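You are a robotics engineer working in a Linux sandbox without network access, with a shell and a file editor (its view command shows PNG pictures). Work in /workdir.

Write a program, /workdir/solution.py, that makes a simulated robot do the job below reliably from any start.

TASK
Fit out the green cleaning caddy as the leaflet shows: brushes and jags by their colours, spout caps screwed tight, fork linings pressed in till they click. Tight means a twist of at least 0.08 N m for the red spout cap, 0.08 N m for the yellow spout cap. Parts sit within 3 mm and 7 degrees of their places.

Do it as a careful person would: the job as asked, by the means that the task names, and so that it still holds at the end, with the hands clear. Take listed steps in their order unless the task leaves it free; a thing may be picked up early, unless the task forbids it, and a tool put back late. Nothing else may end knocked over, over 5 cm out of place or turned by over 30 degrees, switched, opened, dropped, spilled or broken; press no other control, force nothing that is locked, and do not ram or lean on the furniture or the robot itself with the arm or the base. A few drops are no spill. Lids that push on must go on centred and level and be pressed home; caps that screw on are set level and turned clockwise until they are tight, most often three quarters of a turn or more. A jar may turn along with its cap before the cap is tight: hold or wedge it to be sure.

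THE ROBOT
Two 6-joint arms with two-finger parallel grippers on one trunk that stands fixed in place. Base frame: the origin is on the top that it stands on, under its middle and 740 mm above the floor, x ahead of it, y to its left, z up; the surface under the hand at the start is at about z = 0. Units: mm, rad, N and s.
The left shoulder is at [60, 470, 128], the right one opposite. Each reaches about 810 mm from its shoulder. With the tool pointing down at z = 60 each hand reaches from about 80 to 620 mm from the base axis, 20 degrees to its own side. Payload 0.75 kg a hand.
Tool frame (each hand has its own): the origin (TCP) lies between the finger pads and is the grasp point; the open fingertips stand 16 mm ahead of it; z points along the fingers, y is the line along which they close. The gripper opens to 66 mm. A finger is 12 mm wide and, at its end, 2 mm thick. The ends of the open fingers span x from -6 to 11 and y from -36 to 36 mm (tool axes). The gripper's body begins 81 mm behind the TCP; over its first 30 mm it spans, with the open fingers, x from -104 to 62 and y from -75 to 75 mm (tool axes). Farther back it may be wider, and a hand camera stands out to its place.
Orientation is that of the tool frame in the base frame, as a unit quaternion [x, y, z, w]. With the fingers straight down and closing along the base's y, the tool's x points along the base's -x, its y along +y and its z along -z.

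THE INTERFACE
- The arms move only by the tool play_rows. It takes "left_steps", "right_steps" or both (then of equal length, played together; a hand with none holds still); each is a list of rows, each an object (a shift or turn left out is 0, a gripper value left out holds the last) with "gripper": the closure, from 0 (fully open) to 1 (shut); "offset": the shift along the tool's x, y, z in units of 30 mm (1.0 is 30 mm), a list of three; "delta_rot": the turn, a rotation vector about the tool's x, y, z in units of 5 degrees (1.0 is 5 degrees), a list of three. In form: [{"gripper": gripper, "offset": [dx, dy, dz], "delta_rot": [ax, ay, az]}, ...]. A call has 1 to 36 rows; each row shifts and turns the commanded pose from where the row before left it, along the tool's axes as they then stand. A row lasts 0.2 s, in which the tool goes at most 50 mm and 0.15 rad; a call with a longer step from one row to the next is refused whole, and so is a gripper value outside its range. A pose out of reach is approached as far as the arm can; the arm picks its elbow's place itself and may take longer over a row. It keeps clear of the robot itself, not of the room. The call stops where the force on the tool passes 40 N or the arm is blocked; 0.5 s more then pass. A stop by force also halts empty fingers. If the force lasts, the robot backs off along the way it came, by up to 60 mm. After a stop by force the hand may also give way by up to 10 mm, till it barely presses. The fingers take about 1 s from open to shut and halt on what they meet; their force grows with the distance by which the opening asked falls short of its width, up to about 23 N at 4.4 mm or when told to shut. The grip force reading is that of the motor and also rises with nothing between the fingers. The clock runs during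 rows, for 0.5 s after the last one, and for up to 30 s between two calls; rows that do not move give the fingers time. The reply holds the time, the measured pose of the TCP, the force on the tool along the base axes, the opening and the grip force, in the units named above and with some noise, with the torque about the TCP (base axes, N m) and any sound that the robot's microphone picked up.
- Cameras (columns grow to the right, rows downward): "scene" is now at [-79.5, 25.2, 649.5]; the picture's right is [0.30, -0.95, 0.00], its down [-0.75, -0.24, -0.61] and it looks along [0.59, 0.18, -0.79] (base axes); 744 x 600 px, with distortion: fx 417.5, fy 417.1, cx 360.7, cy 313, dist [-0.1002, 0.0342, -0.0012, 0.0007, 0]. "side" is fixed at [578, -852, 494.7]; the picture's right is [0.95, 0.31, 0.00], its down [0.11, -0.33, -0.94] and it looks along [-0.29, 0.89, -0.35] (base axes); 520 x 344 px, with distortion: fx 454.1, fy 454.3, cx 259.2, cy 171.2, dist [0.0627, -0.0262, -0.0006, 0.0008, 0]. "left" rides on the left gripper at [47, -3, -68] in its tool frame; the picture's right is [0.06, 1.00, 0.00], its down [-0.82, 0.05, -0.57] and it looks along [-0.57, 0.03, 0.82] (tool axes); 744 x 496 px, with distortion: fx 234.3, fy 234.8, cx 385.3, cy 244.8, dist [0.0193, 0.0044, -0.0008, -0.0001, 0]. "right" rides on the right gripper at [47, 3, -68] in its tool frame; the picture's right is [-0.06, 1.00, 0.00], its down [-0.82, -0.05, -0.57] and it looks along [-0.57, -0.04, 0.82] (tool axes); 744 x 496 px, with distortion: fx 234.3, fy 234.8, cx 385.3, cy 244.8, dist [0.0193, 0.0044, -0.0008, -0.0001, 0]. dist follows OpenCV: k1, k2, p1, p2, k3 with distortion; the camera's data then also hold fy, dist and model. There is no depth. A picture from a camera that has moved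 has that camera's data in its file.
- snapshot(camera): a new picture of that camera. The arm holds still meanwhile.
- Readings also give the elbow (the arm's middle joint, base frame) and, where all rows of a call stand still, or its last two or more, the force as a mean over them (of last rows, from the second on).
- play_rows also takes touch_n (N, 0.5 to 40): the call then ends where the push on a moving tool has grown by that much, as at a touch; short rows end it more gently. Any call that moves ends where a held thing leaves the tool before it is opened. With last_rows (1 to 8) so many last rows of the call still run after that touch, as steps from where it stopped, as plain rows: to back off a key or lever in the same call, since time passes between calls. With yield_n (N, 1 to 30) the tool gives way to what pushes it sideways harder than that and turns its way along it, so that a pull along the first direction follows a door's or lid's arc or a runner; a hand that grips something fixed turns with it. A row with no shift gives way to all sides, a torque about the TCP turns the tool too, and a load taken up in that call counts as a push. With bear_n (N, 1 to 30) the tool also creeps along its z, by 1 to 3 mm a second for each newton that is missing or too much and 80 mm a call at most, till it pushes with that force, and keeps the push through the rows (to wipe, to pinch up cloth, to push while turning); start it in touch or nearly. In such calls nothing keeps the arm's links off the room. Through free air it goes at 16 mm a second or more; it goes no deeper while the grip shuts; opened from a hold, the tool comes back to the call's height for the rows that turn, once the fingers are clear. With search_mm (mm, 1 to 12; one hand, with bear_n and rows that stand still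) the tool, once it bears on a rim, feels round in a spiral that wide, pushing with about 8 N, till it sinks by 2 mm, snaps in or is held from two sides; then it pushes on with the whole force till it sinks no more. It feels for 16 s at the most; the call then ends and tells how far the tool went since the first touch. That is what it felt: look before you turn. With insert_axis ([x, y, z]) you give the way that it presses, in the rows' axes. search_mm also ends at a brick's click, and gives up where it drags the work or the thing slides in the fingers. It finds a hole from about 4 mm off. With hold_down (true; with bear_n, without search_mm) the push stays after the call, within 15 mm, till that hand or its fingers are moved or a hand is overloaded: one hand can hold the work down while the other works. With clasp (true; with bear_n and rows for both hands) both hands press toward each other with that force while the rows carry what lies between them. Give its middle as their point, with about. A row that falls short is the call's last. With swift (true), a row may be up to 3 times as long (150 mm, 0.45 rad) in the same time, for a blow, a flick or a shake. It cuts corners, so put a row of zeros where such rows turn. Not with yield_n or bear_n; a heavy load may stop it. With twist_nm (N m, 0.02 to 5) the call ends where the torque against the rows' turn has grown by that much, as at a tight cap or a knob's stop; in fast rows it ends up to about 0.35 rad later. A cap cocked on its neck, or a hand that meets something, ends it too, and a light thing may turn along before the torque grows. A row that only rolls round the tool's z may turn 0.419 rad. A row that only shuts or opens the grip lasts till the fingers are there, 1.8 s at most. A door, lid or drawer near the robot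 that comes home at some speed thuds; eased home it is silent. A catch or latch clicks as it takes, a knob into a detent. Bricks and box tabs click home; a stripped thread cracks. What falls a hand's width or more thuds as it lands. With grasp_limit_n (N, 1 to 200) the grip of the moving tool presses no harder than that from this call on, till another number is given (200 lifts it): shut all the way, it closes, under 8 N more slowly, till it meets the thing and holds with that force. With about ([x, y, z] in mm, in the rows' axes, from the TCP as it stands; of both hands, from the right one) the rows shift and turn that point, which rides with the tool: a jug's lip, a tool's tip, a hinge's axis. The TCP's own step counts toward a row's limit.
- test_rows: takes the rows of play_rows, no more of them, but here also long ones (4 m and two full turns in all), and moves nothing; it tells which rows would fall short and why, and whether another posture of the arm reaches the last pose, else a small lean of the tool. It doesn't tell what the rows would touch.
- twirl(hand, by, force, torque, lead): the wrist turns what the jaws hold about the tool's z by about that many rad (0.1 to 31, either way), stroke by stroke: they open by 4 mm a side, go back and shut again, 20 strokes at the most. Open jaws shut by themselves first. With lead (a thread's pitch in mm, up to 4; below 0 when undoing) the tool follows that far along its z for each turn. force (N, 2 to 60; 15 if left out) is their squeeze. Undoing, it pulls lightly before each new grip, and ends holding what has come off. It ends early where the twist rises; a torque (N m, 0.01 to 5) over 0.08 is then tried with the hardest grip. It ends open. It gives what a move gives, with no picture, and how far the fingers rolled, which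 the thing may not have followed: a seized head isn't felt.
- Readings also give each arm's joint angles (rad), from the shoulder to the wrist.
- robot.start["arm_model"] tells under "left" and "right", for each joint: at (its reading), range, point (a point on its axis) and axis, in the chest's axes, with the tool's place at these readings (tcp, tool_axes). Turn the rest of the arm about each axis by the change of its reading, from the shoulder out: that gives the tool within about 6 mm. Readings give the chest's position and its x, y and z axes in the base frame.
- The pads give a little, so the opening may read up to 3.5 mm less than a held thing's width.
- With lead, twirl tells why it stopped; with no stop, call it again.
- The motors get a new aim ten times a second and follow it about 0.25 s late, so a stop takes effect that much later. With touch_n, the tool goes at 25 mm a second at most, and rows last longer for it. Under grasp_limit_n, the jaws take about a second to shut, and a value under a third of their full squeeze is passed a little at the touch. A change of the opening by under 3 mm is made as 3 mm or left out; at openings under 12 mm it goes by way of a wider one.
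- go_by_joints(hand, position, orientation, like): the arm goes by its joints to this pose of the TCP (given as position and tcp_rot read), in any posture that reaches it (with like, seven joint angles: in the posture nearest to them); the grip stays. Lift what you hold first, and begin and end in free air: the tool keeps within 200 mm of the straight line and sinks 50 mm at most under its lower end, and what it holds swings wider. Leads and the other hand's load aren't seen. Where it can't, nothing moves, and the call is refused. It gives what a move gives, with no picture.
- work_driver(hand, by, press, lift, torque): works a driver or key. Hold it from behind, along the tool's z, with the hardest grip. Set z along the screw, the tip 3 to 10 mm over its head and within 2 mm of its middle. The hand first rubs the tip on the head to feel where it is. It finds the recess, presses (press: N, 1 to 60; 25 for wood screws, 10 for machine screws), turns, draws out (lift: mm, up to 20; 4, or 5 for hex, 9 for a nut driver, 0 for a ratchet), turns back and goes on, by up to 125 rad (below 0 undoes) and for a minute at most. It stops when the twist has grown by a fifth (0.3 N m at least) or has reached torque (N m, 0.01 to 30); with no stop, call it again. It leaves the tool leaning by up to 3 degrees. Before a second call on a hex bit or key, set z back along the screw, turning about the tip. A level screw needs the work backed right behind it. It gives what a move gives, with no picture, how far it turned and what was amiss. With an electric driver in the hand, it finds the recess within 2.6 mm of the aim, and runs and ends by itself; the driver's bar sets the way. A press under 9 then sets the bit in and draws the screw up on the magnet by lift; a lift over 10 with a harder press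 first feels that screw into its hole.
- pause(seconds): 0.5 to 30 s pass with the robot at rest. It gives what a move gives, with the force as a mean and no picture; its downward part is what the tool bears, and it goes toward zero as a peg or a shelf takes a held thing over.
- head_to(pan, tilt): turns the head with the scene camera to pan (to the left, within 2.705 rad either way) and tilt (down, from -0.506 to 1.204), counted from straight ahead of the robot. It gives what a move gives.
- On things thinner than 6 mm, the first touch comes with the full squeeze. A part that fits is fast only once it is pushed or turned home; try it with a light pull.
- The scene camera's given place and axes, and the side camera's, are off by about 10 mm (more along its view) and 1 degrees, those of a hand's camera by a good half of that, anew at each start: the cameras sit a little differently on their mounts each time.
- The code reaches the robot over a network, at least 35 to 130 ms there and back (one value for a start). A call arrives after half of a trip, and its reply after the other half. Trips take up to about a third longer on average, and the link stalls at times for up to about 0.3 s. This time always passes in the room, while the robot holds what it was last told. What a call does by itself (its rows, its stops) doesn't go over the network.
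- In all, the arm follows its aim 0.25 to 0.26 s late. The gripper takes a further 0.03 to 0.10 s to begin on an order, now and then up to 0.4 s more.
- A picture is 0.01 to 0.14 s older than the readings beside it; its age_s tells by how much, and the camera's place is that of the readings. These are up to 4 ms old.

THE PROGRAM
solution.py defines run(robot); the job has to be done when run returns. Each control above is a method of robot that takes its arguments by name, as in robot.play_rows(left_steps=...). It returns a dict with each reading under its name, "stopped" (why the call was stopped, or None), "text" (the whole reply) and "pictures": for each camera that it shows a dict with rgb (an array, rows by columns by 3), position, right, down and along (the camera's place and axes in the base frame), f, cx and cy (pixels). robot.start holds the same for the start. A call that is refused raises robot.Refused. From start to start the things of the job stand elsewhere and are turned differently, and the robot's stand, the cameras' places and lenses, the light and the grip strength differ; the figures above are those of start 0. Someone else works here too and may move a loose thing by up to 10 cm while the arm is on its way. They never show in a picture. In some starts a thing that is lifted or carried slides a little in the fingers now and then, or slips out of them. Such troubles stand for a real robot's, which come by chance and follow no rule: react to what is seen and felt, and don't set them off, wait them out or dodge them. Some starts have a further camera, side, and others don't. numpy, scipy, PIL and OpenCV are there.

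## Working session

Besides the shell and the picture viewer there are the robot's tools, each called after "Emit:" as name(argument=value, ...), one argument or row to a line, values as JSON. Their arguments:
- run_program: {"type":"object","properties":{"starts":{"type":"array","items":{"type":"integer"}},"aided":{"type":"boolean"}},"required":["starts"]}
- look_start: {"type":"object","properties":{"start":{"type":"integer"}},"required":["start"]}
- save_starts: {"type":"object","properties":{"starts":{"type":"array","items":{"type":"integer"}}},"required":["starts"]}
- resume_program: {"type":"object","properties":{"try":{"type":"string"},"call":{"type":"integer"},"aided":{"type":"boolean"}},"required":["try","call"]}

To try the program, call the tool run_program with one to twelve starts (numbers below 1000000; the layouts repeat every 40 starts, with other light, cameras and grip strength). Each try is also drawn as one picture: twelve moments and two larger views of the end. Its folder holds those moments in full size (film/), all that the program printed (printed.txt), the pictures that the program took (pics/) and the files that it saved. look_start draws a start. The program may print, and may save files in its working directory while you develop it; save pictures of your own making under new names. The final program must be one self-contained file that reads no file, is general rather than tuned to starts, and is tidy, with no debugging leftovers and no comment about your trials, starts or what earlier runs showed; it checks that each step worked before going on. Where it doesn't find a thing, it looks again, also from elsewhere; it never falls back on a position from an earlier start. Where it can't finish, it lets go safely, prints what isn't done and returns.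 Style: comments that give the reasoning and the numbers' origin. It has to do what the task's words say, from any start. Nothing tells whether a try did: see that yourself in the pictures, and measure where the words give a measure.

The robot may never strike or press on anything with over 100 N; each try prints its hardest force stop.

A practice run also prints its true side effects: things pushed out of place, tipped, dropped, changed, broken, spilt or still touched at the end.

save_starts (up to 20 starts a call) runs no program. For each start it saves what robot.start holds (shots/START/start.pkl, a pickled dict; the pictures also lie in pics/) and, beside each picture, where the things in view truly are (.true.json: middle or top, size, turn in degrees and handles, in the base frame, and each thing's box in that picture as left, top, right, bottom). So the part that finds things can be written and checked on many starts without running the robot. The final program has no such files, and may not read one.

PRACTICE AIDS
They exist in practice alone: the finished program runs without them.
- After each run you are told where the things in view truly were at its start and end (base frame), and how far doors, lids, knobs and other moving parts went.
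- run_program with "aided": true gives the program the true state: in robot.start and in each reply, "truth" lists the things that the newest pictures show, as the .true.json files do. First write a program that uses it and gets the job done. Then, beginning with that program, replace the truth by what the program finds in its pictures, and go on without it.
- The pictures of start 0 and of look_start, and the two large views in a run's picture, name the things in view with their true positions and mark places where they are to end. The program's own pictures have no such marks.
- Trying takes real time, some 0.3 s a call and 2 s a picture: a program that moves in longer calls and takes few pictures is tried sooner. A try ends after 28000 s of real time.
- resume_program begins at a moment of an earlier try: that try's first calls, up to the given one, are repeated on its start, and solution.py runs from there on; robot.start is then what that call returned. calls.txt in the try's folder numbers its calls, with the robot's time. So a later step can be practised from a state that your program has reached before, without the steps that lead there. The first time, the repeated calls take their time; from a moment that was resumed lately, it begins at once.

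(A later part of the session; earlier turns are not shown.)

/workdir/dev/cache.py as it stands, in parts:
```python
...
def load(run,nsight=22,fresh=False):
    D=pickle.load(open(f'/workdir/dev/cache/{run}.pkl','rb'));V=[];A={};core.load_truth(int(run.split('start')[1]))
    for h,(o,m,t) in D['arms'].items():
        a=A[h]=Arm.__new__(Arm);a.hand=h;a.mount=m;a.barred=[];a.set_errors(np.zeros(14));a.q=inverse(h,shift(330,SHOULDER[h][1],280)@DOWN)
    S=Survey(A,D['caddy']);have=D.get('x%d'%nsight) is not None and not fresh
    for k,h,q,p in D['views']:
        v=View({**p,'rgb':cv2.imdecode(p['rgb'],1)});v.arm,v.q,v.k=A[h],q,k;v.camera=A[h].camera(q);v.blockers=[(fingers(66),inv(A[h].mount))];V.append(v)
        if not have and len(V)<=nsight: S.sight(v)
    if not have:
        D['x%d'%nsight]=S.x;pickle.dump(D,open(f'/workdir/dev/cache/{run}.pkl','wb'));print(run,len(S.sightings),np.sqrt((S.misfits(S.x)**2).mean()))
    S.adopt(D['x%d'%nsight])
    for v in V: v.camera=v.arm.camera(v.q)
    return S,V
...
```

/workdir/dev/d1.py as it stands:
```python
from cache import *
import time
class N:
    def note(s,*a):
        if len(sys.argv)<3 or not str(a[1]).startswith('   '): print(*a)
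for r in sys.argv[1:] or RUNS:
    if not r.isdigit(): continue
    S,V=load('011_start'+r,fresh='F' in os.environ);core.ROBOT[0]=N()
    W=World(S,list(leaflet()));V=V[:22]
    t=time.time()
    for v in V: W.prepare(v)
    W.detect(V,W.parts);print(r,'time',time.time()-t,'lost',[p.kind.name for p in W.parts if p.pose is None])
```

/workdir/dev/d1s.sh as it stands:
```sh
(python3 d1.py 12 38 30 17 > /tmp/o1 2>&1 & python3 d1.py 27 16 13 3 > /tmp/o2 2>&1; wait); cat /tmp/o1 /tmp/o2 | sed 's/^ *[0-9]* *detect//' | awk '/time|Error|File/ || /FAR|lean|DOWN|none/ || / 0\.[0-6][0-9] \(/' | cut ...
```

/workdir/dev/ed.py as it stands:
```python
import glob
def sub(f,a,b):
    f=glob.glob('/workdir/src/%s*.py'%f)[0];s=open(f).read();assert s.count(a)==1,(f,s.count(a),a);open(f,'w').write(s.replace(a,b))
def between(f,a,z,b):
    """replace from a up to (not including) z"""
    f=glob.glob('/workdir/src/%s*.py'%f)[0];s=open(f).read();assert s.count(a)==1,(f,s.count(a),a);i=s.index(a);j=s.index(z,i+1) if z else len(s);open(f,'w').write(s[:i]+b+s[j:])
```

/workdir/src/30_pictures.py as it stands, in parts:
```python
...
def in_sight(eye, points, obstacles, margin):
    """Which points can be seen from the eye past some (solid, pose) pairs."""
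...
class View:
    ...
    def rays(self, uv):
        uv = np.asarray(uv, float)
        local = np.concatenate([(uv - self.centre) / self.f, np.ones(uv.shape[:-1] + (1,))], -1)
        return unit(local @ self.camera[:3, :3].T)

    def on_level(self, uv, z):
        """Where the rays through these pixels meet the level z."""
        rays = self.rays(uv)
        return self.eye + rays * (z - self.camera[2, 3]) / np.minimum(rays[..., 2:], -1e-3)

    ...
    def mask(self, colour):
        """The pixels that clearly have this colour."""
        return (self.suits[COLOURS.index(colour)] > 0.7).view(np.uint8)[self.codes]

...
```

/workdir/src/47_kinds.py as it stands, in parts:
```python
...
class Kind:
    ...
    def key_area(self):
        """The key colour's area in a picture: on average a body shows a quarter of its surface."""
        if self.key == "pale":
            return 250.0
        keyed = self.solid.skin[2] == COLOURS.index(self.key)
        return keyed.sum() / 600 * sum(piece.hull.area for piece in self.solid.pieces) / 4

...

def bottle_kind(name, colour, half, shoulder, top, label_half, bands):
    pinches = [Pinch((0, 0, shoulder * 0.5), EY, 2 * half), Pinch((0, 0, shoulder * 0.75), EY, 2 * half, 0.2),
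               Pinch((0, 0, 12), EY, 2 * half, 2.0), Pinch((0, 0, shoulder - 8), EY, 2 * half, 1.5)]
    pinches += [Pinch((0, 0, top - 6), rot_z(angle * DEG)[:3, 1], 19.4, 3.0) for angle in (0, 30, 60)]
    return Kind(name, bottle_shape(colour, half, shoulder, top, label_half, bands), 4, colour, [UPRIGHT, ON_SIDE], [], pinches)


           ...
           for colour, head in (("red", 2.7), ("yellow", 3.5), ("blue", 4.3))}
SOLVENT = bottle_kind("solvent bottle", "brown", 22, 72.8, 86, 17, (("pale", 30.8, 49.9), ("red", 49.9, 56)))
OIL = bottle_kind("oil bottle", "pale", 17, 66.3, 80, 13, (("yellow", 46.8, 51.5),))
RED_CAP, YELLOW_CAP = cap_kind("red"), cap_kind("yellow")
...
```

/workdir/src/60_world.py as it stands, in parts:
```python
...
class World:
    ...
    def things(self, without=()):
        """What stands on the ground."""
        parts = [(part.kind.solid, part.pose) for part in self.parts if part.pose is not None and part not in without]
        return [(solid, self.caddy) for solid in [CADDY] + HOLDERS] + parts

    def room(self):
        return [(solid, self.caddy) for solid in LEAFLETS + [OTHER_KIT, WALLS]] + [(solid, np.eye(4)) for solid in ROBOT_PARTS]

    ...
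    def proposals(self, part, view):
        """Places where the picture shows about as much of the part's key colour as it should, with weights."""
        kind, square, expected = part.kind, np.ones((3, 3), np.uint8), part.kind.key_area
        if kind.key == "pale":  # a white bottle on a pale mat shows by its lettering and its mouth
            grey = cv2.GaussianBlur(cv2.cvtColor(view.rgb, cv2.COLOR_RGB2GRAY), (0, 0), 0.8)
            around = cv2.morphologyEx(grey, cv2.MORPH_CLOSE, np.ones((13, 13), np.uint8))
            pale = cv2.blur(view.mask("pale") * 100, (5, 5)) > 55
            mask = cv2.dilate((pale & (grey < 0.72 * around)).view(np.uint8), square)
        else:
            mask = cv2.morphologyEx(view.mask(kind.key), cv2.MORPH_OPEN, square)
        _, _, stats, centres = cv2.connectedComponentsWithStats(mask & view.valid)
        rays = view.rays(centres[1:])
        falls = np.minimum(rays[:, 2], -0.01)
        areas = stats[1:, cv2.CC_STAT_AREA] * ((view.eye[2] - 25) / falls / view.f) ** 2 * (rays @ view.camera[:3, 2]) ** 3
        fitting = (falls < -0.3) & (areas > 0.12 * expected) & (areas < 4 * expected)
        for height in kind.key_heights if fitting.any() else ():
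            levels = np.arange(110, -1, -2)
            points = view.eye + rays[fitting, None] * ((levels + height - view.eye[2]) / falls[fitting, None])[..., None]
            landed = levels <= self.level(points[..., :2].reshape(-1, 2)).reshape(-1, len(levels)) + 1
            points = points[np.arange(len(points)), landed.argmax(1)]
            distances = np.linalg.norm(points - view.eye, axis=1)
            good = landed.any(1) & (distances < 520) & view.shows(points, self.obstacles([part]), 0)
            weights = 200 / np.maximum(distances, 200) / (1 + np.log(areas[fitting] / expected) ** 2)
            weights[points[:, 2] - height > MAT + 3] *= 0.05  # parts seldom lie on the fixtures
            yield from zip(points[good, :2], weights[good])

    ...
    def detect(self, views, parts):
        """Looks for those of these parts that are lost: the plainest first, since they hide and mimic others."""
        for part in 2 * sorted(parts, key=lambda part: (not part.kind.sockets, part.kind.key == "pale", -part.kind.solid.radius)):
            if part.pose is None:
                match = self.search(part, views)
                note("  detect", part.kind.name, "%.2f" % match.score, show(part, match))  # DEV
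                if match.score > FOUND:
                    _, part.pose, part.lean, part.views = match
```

View /workdir/pics/a.png

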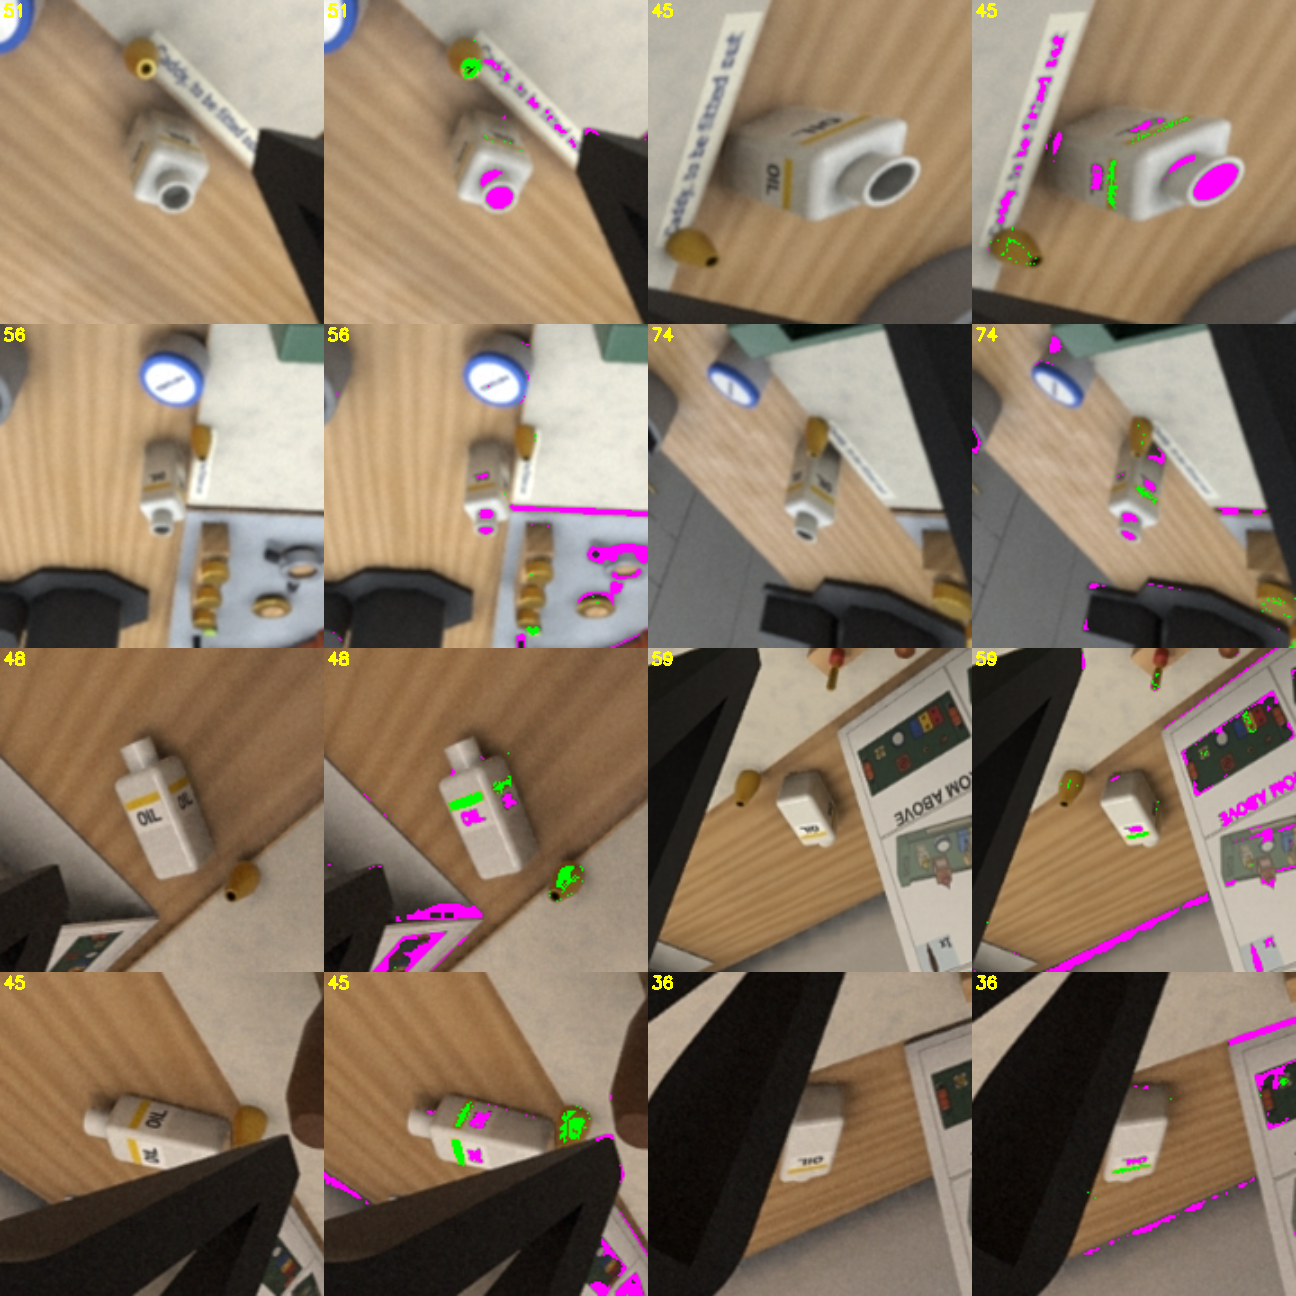

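```bash
cd /workdir && python3 - <<'EOF'
import sys; sys.path.insert(0,'/workdir/dev')
from ed import *
between('60','        kind, square, expected =','        rays = view.rays(centres','''        kind, expected = part.kind, part.kind.key_area
        _, _, stats, centres = cv2.connectedComponentsWithStats(cv2.medianBlur(view.mask(kind.key), 3) & view.valid)
''')
sub('60','''            weights[points[:, 2] - height > MAT + 3] *= 0.05  # parts seldom lie on the fixtures
''','''            # With a known thing behind it, the colour most likely belongs to that.
            behind = view.on_level(centres[1:][fitting], MAT + 2)
            weights[~in_sight(view.eye, behind, self.things([part]) + self.room(), 2)] *= 0.05
''')
sub('60','(not part.kind.sockets, part.kind.key == "pale", -part.kind.solid.radius)','(not part.kind.sockets, -part.kind.key_area)')
sub('47','''        if self.key == "pale":
            return 250.0
''','')
sub('47','def bottle_kind(name, colour,','def bottle_kind(name, colour, key,')
sub('47','label_half, bands), 4, colour,','label_half, bands), 4, key,')
sub('47','"solvent bottle", "brown",','"solvent bottle", "brown", "brown",')
sub('47','"oil bottle", "pale",','"oil bottle", "pale", "yellow",')
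EOF
cd dev; sh d1s.sh; grep -h oil /tmp/o1 /tmp/o2 | cut -c1-120
```

```text
 solvent bottle 0.75 (597.5,26.7,26.3 t88.0 a77 y77.7) lean err 2.5,-3.3,1.3 t86
 patch tin 0.88 (172.2,14.0,20.4 t16.2 a179 y4.9) lean err 0.2,-0.0,-0.6 t16
 oil bottle 0.63 (169.6,-114.1,40.1 t0.4 a-41 y22.3) err 0.6,-0.1,0.1 t0
12 time 11.752884864807129 lost []
 red brush 0.69 (454.8,262.1,56.7 t0.3 a-16 y-3.9) err -0.2,0.1,0.7 t0
 fork lining 0.84 (512.4,689.9,21.5 t81.3 a66 y-88.4) lean FAR
38 time 9.185076475143433 lost []
 patch tin 0.89 (179.8,97.6,20.3 t21.9 a-179 y4.7) lean err -1.2,-0.4,-2.7 t22
30 time 9.562553882598877 lost []
 red brush 0.69 (455.5,162.5,56.5 t0.4 a146 y-1.4) err 0.5,0.5,0.5 t0
 fork lining 0.79 (510.3,601.3,21.6 t72.5 a-149 y-92.5) lean err -1.7,1.3,-1.4 t72
 brass guide 0.55 (225.0,-182.3,25.7 t2.0 a178 y6.8) lean err -0.0,-0.3,-1.3 t0
 brass guide 0.69 (224.9,-182.4,25.9 t0.7 a-176 y2.2) err -0.1,-0.4,-1.1 t0
17 time 11.789274454116821 lost []
 tip block 0.92 (166.2,229.2,26.1 t11.4 a-178 y-11.2) lean err -0.8,0.2,-0.9 t11
 patch tin 0.85 (187.5,-125.6,22.0 t30.8 a-178 y-4.1) lean err 0.5,0.4,-3.0 t30
 brass guide 0.29 (490.5,7.5,26.5 t0.1 a-32 y6.1) err -0.5,0.5,-0.5 t0
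27 time 11.041243553161621 lost []
 tip block 0.93 (276.8,468.2,30.4 t0.5 a-82 y166.8) lean err -0.2,0.2,-1.6 t0
 patch tin 0.91 (183.9,-118.9,20.2 t24.1 a-179 y4.7) lean err 0.9,0.1,-2.8 t24
16 time 7.892071962356567 lost []
13 time 8.324355125427246 lost []
 brass guide 0.82 (501.1,-61.2,27.3 t4.8 a84 y5.0) lean err 1.1,-1.2,0.3 t0
3 time 9.865761518478394 lost []
   13   detect oil bottle 0.63 (169.6,-114.1,40.1 t0.4 a-41 y22.3) err 0.6,-0.1,0.1 t0
   22   detect oil bottle 0.84 (472.2,-59.2,49.4 t0.6 a11 y68.3) err 2.2,1.8,-2.6 t0
   33   detect oil bottle 0.87 (275.2,-58.0,51.2 t0.4 a-106 y32.9) err 0.2,1.0,-0.8 t0
   43   detect oil bottle 0.74 (211.5,-112.2,50.3 t2.5 a123 y10.8) err 0.5,-3.2,-1.7 t0
   11   detect oil bottle 0.86 (432.9,-1.4,52.9 t0.3 a-85 y40.7) err -2.1,-0.4,0.9 t0
   20   detect oil bottle 0.87 (248.7,-211.5,50.3 t0.2 a-167 y-13.5) err 0.7,-0.5,-1.7 t0
   29   detect oil bottle 0.82 (201.1,-127.1,52.3 t0.8 a-178 y56.2) err 0.1,-0.1,0.3 t0
   40   detect oil bottle 0.85 (567.9,-50.4,15.5 t88.6 a-24 y-24.7) err 1.9,0.6,-1.5 t90
```

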